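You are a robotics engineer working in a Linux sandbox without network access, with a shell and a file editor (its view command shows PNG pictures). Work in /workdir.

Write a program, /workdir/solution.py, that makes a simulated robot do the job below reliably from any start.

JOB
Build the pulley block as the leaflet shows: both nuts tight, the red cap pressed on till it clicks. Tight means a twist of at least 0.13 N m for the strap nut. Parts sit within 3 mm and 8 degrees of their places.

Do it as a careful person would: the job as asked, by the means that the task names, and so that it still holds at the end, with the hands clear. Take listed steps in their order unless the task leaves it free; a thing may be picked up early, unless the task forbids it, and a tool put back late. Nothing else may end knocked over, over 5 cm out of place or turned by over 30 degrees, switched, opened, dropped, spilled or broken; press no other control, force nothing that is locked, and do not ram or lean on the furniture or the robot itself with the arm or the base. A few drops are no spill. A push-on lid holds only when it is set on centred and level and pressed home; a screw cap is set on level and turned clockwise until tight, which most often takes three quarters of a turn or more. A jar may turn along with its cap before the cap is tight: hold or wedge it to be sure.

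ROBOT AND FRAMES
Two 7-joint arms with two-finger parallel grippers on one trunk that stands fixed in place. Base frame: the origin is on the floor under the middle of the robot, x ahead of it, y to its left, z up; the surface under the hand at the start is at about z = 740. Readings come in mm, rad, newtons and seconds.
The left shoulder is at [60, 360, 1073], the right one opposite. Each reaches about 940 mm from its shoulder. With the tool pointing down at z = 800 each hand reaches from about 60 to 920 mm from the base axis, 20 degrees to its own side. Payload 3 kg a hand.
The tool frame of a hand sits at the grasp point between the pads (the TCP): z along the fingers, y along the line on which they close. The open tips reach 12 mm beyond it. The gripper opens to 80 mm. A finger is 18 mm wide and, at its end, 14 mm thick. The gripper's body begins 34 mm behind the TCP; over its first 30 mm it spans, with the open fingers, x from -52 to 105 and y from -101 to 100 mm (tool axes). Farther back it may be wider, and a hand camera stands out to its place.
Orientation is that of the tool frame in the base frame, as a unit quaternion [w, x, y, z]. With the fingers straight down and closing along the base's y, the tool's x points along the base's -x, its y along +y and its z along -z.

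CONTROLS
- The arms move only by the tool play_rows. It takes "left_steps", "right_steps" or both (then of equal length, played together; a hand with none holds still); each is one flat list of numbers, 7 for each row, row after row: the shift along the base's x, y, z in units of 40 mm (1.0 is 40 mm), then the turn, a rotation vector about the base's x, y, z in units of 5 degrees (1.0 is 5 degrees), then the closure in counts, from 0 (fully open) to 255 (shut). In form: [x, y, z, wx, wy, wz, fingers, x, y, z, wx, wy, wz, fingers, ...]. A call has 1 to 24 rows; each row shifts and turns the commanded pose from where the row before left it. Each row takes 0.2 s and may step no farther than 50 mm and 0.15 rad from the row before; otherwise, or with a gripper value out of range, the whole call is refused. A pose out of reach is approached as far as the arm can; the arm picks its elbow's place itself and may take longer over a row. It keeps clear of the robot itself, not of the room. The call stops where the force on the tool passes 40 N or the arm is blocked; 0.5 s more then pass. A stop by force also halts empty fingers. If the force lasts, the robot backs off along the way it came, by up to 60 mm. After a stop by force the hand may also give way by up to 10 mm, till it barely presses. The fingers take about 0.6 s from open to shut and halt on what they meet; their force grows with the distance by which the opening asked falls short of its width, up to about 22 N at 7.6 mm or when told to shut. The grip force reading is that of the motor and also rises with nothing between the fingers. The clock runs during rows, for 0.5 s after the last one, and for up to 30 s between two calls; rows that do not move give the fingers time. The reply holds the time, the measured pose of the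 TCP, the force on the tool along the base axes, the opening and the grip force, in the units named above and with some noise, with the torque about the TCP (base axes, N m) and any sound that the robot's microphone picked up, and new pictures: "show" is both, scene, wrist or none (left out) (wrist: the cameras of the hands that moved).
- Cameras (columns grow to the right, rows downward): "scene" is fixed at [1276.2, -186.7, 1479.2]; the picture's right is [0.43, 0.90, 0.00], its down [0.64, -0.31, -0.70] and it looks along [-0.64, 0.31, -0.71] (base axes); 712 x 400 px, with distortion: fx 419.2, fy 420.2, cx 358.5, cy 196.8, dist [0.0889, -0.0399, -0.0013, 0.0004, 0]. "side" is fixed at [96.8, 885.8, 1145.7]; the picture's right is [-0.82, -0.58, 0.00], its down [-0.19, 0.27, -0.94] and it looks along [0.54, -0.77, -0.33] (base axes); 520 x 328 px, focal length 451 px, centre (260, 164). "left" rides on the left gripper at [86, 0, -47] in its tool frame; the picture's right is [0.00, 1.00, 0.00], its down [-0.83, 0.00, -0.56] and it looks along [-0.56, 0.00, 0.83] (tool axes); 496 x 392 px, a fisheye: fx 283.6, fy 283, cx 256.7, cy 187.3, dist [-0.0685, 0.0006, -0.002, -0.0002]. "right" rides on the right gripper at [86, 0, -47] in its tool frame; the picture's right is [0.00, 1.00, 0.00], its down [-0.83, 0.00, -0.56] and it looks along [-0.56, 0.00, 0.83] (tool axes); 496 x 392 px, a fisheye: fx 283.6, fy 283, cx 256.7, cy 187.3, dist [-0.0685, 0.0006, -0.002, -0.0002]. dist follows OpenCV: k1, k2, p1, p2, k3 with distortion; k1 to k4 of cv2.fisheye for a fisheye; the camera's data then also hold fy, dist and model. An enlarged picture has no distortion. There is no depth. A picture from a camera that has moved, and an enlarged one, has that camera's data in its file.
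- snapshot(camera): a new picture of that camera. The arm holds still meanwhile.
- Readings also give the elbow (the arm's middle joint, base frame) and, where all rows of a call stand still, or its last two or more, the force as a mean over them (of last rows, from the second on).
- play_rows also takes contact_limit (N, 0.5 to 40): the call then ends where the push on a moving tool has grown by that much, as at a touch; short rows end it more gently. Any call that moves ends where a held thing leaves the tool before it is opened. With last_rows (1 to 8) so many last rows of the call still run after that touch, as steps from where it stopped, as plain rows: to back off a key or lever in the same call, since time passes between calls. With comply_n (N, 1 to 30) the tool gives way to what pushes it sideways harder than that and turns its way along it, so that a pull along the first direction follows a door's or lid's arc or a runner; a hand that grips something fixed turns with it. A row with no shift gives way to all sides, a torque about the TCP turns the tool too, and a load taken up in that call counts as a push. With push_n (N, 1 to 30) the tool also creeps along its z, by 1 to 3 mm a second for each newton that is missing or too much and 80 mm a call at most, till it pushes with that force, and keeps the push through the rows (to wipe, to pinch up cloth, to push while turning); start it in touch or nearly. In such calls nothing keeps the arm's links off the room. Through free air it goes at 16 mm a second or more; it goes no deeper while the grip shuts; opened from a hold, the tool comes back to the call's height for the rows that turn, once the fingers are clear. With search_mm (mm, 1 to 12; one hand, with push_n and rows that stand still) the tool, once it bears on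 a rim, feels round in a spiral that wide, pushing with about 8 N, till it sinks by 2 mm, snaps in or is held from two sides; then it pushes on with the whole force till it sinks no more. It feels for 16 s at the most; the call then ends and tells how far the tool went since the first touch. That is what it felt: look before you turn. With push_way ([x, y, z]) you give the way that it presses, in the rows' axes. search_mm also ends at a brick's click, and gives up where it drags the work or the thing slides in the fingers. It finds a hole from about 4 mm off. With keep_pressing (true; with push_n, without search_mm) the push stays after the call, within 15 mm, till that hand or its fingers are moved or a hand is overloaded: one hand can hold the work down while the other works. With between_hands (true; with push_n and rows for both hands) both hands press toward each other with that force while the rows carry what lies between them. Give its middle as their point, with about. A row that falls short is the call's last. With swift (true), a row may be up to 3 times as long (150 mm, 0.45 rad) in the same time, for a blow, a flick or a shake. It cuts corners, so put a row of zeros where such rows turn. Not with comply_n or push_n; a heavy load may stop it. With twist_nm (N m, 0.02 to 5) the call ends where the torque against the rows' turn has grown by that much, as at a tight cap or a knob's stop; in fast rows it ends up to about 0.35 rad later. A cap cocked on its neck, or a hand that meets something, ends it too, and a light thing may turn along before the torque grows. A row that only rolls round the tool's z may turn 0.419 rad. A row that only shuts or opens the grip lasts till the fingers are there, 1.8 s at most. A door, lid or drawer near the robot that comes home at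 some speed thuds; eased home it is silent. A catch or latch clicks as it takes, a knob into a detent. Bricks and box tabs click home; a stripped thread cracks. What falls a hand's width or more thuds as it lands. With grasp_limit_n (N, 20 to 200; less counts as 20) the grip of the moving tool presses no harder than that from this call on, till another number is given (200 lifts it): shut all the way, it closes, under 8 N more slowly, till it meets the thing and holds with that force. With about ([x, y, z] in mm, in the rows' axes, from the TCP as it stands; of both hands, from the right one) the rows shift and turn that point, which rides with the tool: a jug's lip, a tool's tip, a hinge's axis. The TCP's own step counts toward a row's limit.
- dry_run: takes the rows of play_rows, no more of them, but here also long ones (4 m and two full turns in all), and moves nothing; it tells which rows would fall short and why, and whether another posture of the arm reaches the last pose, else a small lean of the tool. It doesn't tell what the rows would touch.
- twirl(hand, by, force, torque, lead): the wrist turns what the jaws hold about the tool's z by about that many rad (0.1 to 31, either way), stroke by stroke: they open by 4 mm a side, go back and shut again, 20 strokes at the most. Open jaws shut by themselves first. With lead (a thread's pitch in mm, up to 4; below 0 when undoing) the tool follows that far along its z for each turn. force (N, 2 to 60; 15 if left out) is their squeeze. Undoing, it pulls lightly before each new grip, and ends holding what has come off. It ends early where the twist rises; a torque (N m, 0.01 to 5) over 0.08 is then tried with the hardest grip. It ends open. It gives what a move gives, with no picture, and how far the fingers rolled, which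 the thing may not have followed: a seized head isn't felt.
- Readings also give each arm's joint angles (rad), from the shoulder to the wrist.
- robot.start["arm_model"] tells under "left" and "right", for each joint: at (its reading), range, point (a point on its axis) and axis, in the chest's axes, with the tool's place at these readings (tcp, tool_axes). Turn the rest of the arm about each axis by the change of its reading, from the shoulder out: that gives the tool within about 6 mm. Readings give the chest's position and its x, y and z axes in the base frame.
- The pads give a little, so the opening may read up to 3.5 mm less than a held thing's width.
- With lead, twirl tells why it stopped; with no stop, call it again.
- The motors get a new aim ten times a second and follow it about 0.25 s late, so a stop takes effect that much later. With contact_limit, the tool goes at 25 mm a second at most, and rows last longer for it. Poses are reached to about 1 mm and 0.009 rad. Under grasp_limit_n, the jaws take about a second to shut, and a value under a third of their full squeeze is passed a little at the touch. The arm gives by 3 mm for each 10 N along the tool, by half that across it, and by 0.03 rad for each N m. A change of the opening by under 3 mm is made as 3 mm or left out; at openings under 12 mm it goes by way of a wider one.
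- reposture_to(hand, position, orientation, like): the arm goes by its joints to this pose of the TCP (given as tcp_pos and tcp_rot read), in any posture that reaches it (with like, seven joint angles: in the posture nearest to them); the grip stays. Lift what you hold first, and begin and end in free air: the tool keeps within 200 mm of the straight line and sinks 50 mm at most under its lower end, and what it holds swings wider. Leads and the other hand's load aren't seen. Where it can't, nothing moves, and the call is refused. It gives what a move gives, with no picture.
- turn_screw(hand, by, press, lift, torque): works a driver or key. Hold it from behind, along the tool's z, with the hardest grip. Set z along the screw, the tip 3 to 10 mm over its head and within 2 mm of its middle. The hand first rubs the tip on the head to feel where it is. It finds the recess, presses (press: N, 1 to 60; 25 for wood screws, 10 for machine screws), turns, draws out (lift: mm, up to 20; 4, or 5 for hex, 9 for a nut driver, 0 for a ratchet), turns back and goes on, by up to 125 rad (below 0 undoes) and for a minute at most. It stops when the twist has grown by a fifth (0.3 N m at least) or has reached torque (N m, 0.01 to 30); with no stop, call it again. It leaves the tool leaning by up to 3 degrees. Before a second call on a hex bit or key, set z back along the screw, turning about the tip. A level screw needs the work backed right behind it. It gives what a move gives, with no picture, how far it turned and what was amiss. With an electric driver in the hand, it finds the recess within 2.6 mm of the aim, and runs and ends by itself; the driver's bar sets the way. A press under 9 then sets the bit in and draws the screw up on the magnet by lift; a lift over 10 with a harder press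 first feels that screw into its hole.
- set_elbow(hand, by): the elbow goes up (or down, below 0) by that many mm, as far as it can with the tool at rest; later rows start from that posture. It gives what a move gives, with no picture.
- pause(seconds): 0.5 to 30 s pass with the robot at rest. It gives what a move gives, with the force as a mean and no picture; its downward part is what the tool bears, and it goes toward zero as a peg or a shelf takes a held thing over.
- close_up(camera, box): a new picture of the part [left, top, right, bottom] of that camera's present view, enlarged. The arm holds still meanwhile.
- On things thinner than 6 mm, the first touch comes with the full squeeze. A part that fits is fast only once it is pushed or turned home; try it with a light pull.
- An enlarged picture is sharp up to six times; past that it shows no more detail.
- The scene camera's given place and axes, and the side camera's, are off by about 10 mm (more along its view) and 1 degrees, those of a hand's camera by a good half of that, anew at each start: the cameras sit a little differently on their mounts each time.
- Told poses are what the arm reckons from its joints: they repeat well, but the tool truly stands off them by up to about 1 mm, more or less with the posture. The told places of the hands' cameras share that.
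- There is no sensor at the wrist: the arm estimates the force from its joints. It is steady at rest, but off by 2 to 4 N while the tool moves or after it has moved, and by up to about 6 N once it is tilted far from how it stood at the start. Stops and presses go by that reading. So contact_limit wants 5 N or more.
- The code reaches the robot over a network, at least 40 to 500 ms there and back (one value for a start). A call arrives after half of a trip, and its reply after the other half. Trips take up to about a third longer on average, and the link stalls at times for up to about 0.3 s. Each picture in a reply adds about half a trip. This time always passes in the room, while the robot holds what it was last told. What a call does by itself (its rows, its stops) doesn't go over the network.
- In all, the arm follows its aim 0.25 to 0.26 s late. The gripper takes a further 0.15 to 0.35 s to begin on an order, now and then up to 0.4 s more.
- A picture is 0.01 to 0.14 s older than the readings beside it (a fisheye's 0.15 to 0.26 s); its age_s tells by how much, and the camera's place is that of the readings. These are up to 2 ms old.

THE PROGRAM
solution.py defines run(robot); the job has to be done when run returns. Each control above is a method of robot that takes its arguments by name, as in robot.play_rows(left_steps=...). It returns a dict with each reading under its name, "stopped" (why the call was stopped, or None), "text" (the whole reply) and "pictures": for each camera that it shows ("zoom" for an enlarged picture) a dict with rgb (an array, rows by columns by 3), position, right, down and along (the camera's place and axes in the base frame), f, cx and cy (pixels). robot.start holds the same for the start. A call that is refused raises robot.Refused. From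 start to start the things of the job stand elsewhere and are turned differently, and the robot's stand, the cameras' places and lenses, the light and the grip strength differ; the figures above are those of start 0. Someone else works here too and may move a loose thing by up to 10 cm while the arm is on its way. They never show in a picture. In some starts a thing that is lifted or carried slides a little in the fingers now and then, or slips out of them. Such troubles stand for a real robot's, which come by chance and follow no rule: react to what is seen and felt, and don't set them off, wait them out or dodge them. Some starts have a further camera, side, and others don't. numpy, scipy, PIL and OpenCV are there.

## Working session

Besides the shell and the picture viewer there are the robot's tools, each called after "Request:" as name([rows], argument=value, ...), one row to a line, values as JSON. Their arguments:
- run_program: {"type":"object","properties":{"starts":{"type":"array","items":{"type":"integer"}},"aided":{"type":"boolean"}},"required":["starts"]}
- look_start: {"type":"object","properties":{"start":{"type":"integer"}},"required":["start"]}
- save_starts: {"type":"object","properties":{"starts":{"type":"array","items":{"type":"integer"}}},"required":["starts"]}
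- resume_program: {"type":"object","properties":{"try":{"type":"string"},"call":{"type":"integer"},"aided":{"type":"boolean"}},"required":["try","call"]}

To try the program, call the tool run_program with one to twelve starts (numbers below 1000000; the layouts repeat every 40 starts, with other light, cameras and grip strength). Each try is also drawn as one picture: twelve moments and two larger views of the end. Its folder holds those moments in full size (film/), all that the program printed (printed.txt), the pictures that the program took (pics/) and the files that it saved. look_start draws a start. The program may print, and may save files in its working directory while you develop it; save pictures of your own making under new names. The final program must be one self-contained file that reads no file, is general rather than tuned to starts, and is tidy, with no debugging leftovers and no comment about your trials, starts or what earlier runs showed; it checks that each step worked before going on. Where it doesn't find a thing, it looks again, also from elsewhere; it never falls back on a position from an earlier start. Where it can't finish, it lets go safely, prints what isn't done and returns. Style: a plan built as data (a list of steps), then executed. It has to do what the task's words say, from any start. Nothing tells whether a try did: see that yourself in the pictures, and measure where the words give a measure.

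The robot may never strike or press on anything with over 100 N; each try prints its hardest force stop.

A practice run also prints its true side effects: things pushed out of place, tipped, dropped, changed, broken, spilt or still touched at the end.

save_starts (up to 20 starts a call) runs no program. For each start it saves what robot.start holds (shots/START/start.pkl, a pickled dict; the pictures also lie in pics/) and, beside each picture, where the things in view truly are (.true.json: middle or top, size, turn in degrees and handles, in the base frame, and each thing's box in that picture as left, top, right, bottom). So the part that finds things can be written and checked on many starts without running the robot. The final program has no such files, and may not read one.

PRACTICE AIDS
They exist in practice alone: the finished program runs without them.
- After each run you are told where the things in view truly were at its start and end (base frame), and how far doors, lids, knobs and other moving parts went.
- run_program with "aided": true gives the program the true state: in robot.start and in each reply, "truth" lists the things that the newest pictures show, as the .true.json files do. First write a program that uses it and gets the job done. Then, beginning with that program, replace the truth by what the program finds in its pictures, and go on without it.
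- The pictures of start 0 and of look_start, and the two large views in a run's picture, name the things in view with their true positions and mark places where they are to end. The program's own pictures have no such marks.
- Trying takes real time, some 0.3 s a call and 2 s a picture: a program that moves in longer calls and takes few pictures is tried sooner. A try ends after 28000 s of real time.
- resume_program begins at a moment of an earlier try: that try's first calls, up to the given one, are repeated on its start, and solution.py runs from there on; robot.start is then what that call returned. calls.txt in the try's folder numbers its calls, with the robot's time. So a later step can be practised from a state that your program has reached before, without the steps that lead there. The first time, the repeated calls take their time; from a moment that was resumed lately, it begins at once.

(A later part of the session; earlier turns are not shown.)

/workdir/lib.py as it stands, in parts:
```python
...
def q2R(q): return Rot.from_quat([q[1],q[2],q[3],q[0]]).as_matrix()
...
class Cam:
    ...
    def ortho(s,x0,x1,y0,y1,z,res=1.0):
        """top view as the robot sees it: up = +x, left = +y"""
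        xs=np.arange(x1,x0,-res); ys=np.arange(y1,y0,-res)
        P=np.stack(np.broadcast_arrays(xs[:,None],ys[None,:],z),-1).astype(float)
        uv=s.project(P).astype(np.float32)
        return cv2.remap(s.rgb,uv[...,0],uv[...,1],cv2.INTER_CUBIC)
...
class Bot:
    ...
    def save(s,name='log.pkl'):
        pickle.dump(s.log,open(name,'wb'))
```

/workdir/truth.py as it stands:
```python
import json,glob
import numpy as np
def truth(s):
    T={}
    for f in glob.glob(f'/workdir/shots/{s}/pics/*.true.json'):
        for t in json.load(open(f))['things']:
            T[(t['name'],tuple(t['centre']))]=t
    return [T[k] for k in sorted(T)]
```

View /tmp/a.png

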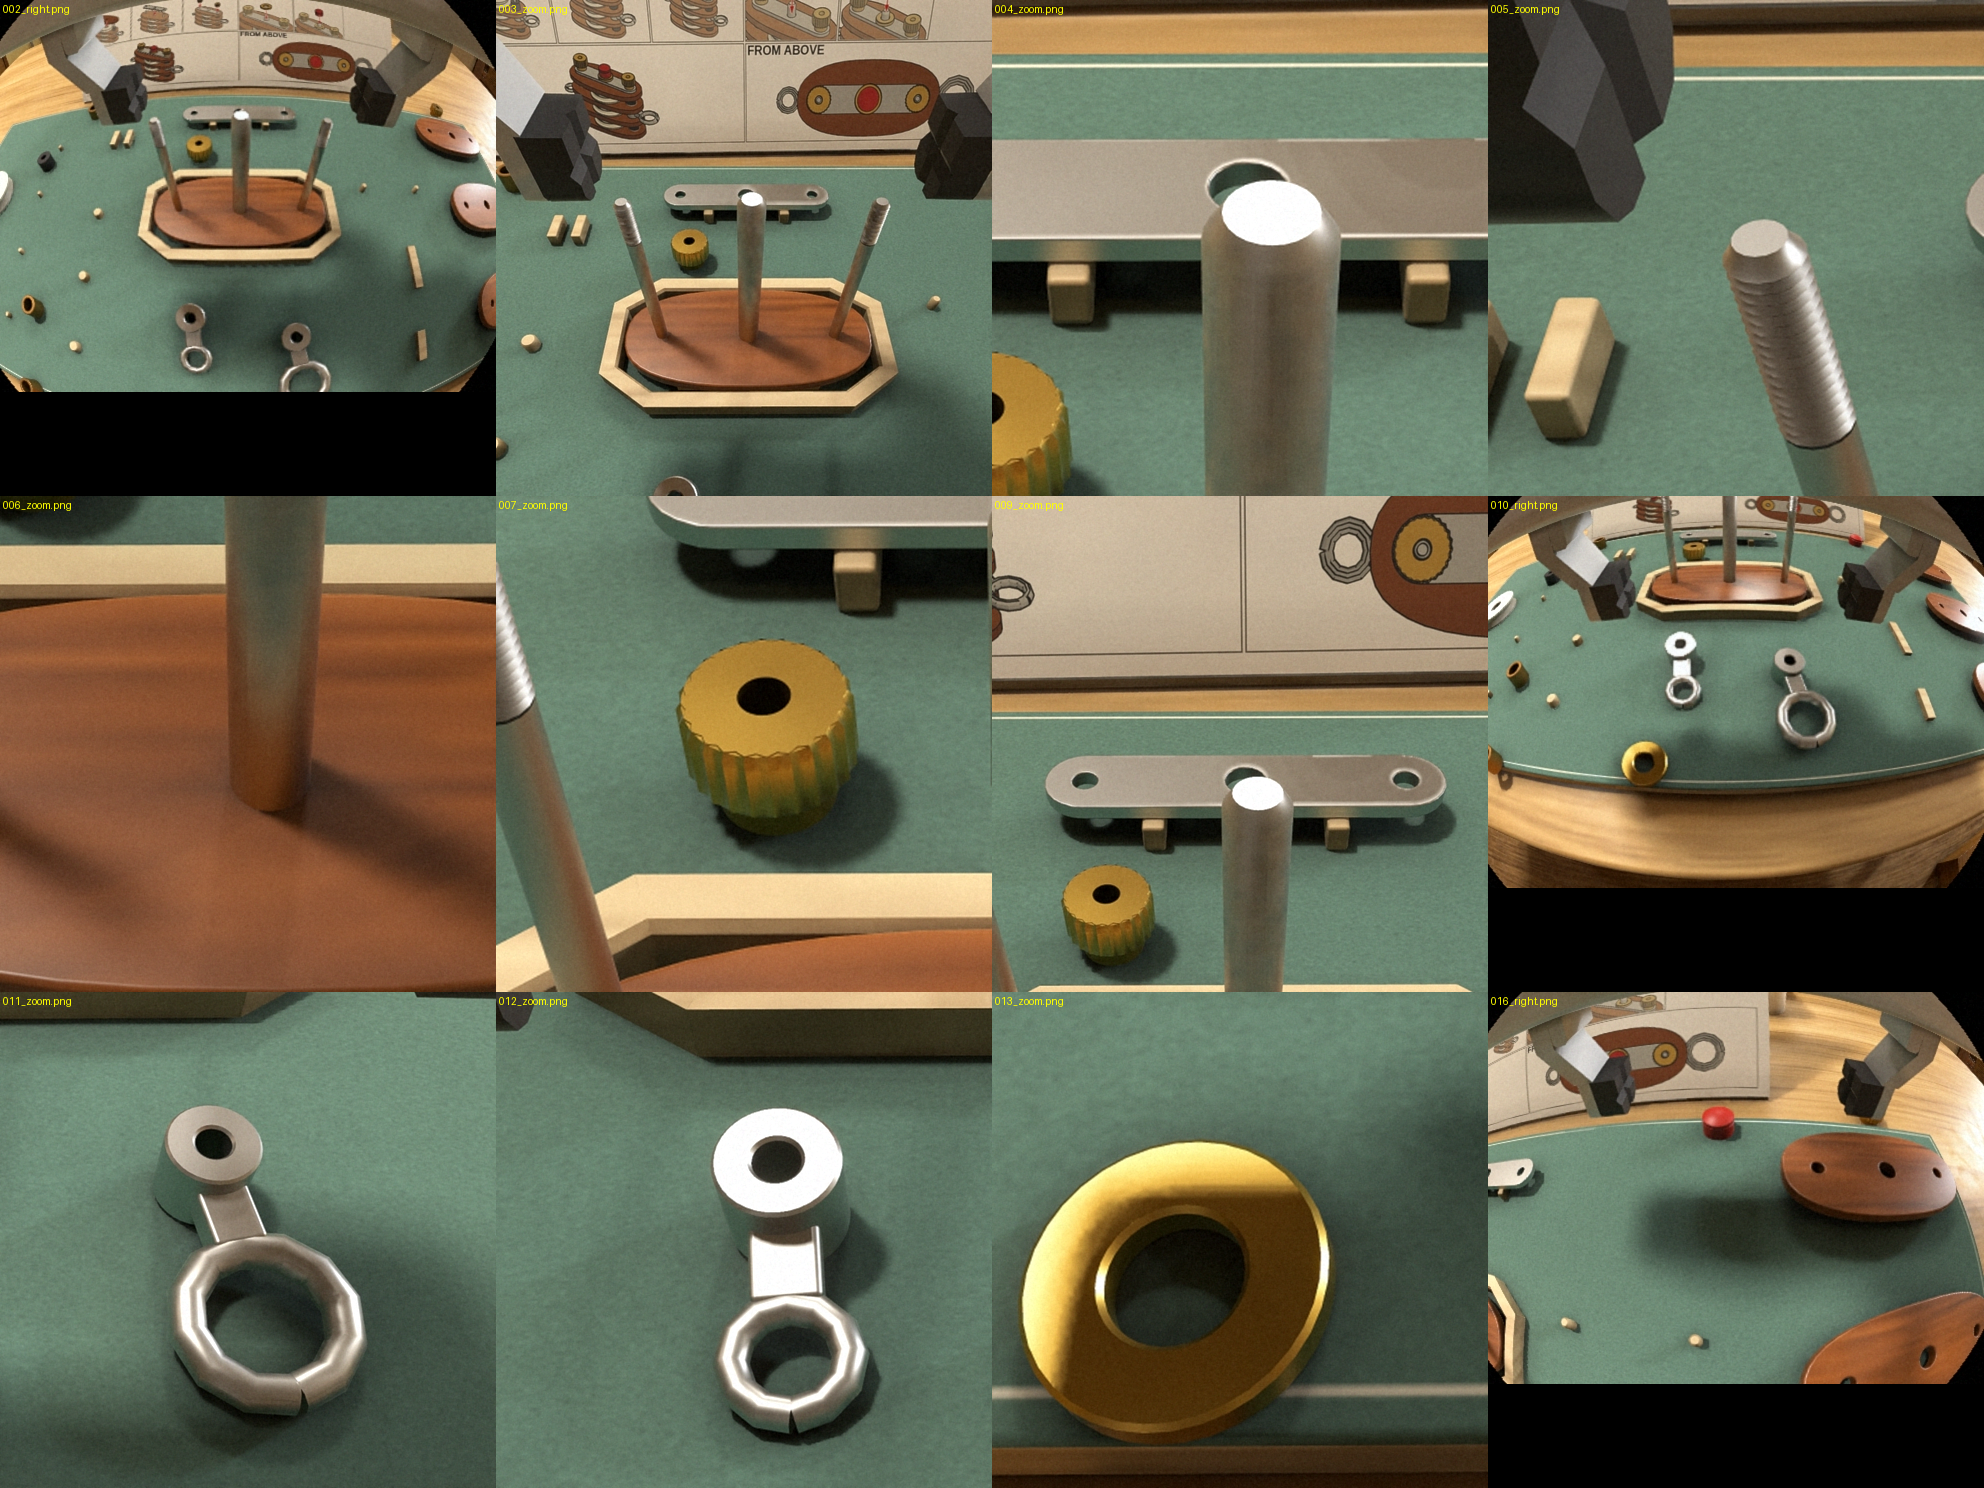

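View /tmp/b.png

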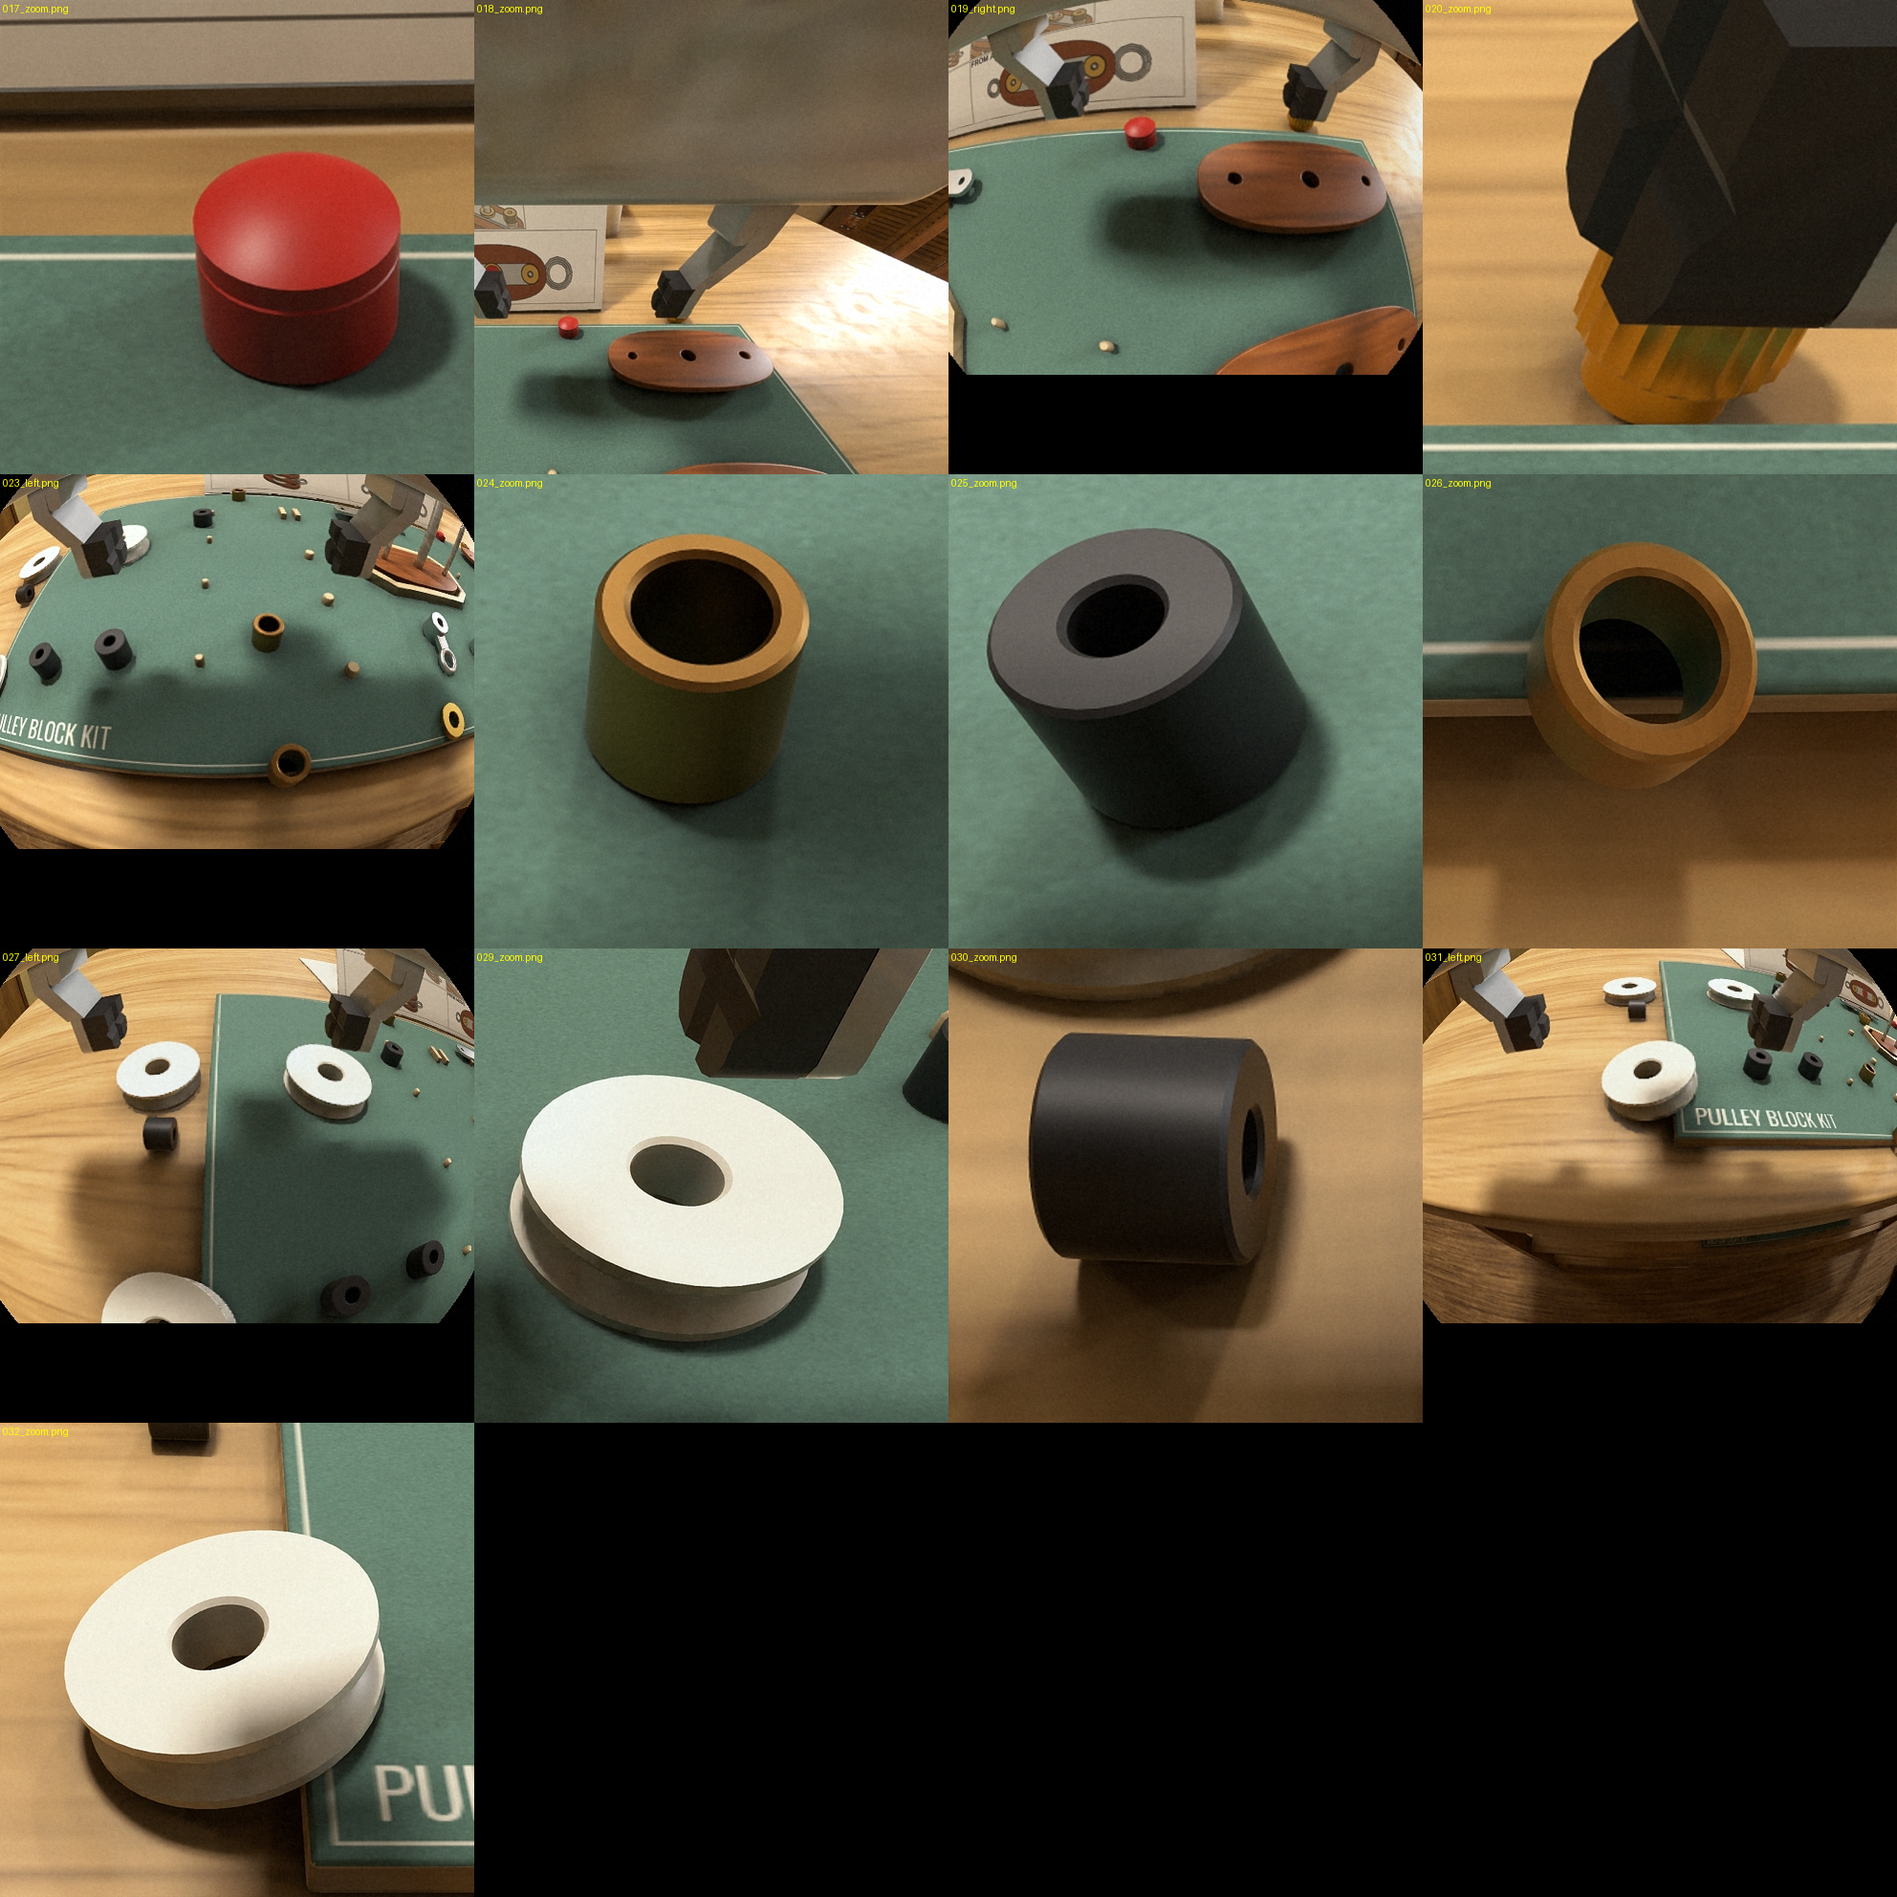

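```bash
cd /workdir; python3 -c "
from lib import *
L=pickle.load(open('runs/005_start0/log.pkl','rb'))
for tag,r in L:
    if 'right_tcp_pos' in r and not 'zoom' in r.get('pictures',{}): print(r['time_s'],r['right_tcp_pos'],r['right_tcp_rot'],r['left_tcp_pos'],r['stopped'],r['right_joint angles'])
print(L[15][1]['text'])
print(L[16][1].keys())
print(L[16][1]['text'])
"; cat runs/005_start0/calls.txt | head -30
```

```text
1.1 [539.1, -134.9, 1008.4] [0.0, -0.001, 1.0, 0.0] [489.7, 420.3, 1010.2] None [0.363, 0.019, 0.077, 2.218, -0.002, 0.906, 0.44]
3.4 [689.8, 100.2, 880.1] [-0.001, -0.001, 1.0, -0.001] [489.6, 419.6, 1009.8] None [0.571, 0.998, 0.105, 1.012, -0.098, 1.138, 0.668]
7.4 [599.5, 99.5, 830.8] [0.002, 0.0, 1.0, 0.001] [489.7, 419.8, 1009.6] None [0.613, 0.791, 0.112, 1.529, -0.11, 0.824, 0.766]
10.5 [600.3, -78.9, 899.1] [0.001, -0.001, 1.0, 0.002] [489.9, 420.0, 1009.4] None [0.382, 0.401, 0.099, 1.997, -0.054, 0.742, 0.513]
12.9 [814.4, -80.9, 820.1] [-0.002, 0.0, 1.0, -0.001] [489.8, 419.9, 1009.7] None [0.337, 1.335, 0.056, 0.546, -0.058, 1.265, 0.368]
15.1 [821.9, -99.8, 818.7] [-0.002, 0.001, 1.0, -0.001] [489.6, 420.0, 1009.6] None [0.316, 1.393, 0.047, 0.447, -0.049, 1.307, 0.339]
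18.4 [599.6, -250.5, 948.9] [0.0, 0.001, 1.0, 0.0] [490.0, 419.9, 1009.4] None [0.215, 0.166, -0.014, 2.196, 0.003, 0.78, 0.199]
20.6 [599.6, -250.6, 949.7] [0.0, 0.001, 1.0, 0.0] [620.1, 279.6, 819.7] None [0.215, 0.166, -0.014, 2.194, 0.002, 0.782, 0.199]
24.4 [600.0, -250.3, 949.3] [0.0, 0.001, 1.0, 0.0] [700.7, 439.1, 821.1] None [0.215, 0.168, -0.014, 2.192, 0.003, 0.782, 0.201]
27.6 [600.1, -250.5, 949.4] [0.0, 0.001, 1.0, 0.0] [560.3, 464.7, 819.5] None [0.215, 0.168, -0.014, 2.192, 0.003, 0.782, 0.199]
0.64 times; it has an f, cx and cy of its own
dict_keys(['stopped', 'text', 'time_s', 'left_tcp_pos', 'left_tcp_rot', 'left_force', 'left_moment', 'left_width', 'left_grip_force', 'left_joint angles', 'left_elbow', 'right_tcp_pos', 'right_tcp_rot', 'right_force', 'right_moment', 'right_width', 'right_grip_force', 'right_joint angles', 'right_elbow', 'right hand out of reach, approached as far as the arm can', "right joints allow a turn about the tool's z of", 'chest position', 'chest axes', 'truth', 'pictures'])
time_s: 15.1
left_tcp_pos: [489.6, 420.0, 1009.6]
left_tcp_rot: [0.002, -0.001, 1.0, -0.001]
left_force: [0.0, -0.2, 1.0]
left_moment: [0.31, 0.05, 0.08]
left_width: 80.1
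left_grip_force: 0.1
left_joint angles: [-0.042, -0.264, -0.098, 2.529, -0.03, 0.873, -0.115]
left_elbow: [57.0, 367.9, 1398.8]
right_tcp_pos: [821.9, -99.8, 818.7]
right_tcp_rot: [-0.002, 0.001, 1.0, -0.001]
right_force: [0.6, 0.0, 1.8]
right_moment: [-0.09, -0.03, 0.0]
right_width: 80.1
right_grip_force: 0.1
right_joint angles: [0.316, 1.393, 0.047, 0.447, -0.049, 1.307, 0.339]
right_elbow: [368.1, -254.8, 1048.1]
right hand out of reach, approached as far as the arm can: row 1 (row 1: the arm is stretched; short by 11.0 mm and 0.0 rad)
right joints allow a turn about the tool's z of: [1.745, -4.014]
chest position: [0.1, -0.0, 1073.0]
chest axes: [[1.0, -0.0001, 0.0], [0.0001, 1.0, 0.0], [0.0, 0.0, 1.0]]
1 1.1 s play_rows
2 3.4 s play_rows
3 3.8 s close_up
4 4.2 s close_up
5 4.6 s close_up
6 5.0 s close_up
7 5.4 s close_up
8 5.8 s close_up
9 7.4 s play_rows
10 7.8 s close_up
11 8.1 s close_up
12 8.5 s close_up
13 10.5 s play_rows
14 12.9 s play_rows
15 13.4 s close_up
16 13.9 s close_up
17 15.1 s play_rows
18 15.4 s close_up
19 18.4 s play_rows
20 20.6 s play_rows
21 20.9 s close_up
22 21.3 s close_up
23 21.7 s close_up
24 24.4 s play_rows
25 24.8 s close_up
26 25.1 s close_up
27 27.6 s play_rows
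28 27.9 s close_up
```

```bash
cd /workdir; python3 -c "
from lib import *
for s in range(0,40,3):
    d=pickle.load(open(f'shots/{s}/start.pkl','rb'))
    p=d['pictures']
    out=[]
    for h in ('left','right'):
        c=Cam(p[h]); P=np.array(d[h+'_tcp_pos']);R=q2R(d[h+'_tcp_rot'])
        out.append((np.round(R.T@(c.pos-P),1).tolist(),np.round(R.T@c.R[:,2],3).tolist(),c.f,c.rgb.shape[:2]))
    print(s,d['left_tcp_pos'],d['right_tcp_pos'],d['chest position'],p['scene']['position'],p['scene']['rgb'].shape,out[0],p['left']['model'],list(p))
"
python3 -c "
from lib import *
from truth import truth
ims=[]
for s in range(40):
    d=pickle.load(open(f'shots/{s}/start.pkl','rb'))
    st=[t for t in truth(s) if t['name']=='steel strap'][0]['centre']
    x,y=st[0]-110,st[1]
    ims.append(Cam(d['pictures']['scene']).ortho(x-220,x+240,y-400,y+480,752,1.4))
    cv2.putText(ims[-1],str(s),(5,25),0,0.8,(255,255,0),2)
for k in range(3):
    Image.fromarray(np.vstack([np.hstack(ims[i:i+3]) for i in range(k*12,k*12+12,3)])).save(f'/tmp/s{k}.png')
"
```

```text
0 [489.3, 351.0, 1003.5] [539.1, -134.8, 1008.3] [0.1, -0.0, 1073.0] [1276.2 -186.7 1479.2] (400, 712, 3) ([85.8, 0.1, -48.4], [-0.562, 0.002, 0.827], 283.6, (392, 496)) fisheye ['scene', 'right', 'left', 'side']
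3 [542.0, 300.5, 1058.9] [572.1, -138.2, 1078.0] [0.1, 0.1, 1073.0] [  26.6  632.9 1507.9] (400, 712, 3) ([85.8, 0.2, -48.4], [-0.562, 0.0, 0.827], 283.6, (392, 496)) fisheye ['scene', 'right', 'left', 'side']
6 [604.1, 298.1, 1077.9] [479.0, -76.7, 1022.1] [-0.2, 0.1, 1072.9] [ 227.3  813.4 1370.7] (400, 712, 3) ([85.4, 0.1, -48.4], [-0.562, 0.001, 0.827], 283.6, (392, 496)) fisheye ['scene', 'right', 'left', 'side']
9 [627.3, 273.5, 1103.6] [600.2, -256.8, 1079.8] [0.1, 0.0, 1073.1] [1159.2   54.1 1640.5] (400, 712, 3) ([85.7, -0.2, -48.3], [-0.563, 0.001, 0.826], 283.6, (392, 496)) fisheye ['scene', 'right', 'left', 'side']
12 [579.4, 270.1, 1021.3] [594.0, -247.3, 1034.7] [0.1, -0.1, 1072.9] [ 365.   770.8 1479.6] (400, 712, 3) ([85.4, 0.0, -48.2], [-0.562, -0.001, 0.827], 283.6, (392, 496)) fisheye ['scene', 'right', 'left', 'side']
15 [573.3, 244.1, 1054.5] [582.6, -253.7, 1043.0] [0.1, 0.1, 1073.0] [ 170.   616.4 1385.3] (400, 712, 3) ([85.8, -0.1, -48.7], [-0.561, 0.002, 0.827], 283.6, (392, 496)) fisheye ['scene', 'right', 'left', 'side']
18 [549.4, 285.3, 997.9] [608.7, -216.8, 1008.0] [0.1, -0.2, 1072.8] [   6.7  616.3 1378. ] (400, 712, 3) ([85.6, 0.1, -48.2], [-0.563, 0.001, 0.826], 283.6, (392, 496)) fisheye ['scene', 'right', 'left', 'side']
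21 [573.1, 285.9, 1044.4] [579.4, -281.0, 1032.8] [0.2, 0.0, 1072.9] [  55.3 -550.9 1374.3] (400, 712, 3) ([85.4, 0.2, -48.4], [-0.561, -0.001, 0.828], 283.6, (392, 496)) fisheye ['scene', 'right', 'left', 'side']
24 [520.0, 371.2, 1038.9] [626.5, -184.6, 1069.4] [-0.1, 0.2, 1072.9] [ 275.3  905.5 1364.9] (400, 712, 3) ([85.6, -0.0, -48.3], [-0.563, 0.001, 0.827], 283.6, (392, 496)) fisheye ['scene', 'right', 'left', 'side']
27 [561.2, 270.0, 1075.9] [619.2, -281.7, 1047.4] [0.0, 0.1, 1073.1] [  51.2 -554.3 1389.9] (400, 712, 3) ([85.7, -0.3, -48.4], [-0.561, -0.0, 0.828], 283.6, (392, 496)) fisheye ['scene', 'right', 'left', 'side']
30 [553.9, 354.7, 1036.7] [566.1, -134.2, 1088.7] [0.1, -0.1, 1073.0] [ 818.2  749.8 1589.9] (400, 712, 3) ([85.4, -0.1, -48.2], [-0.561, -0.0, 0.828], 283.6, (392, 496)) fisheye ['scene', 'right', 'left', 'side']
33 [631.5, 259.0, 997.4] [522.1, -179.1, 1058.5] [0.1, 0.0, 1073.0] [1101.5  -48.  1613.3] (400, 712, 3) ([85.6, -0.1, -48.4], [-0.562, 0.0, 0.827], 283.6, (392, 496)) fisheye ['scene', 'right', 'left', 'side']
36 [395.4, 347.3, 995.6] [602.8, -34.6, 1060.7] [0.1, -0.0, 1073.1] [ 324.3  856.6 1424.7] (400, 712, 3) ([85.6, 0.0, -48.7], [-0.561, -0.001, 0.828], 283.6, (392, 496)) fisheye ['scene', 'right', 'left', 'side']
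39 [530.3, 239.8, 1072.9] [556.6, -191.9, 1033.4] [0.1, 0.0, 1073.2] [1211.2  213.3 1531.8] (400, 712, 3) ([85.4, 0.3, -48.7], [-0.563, -0.002, 0.827], 283.6, (392, 496)) fisheye ['scene', 'right', 'left', 'side']
```

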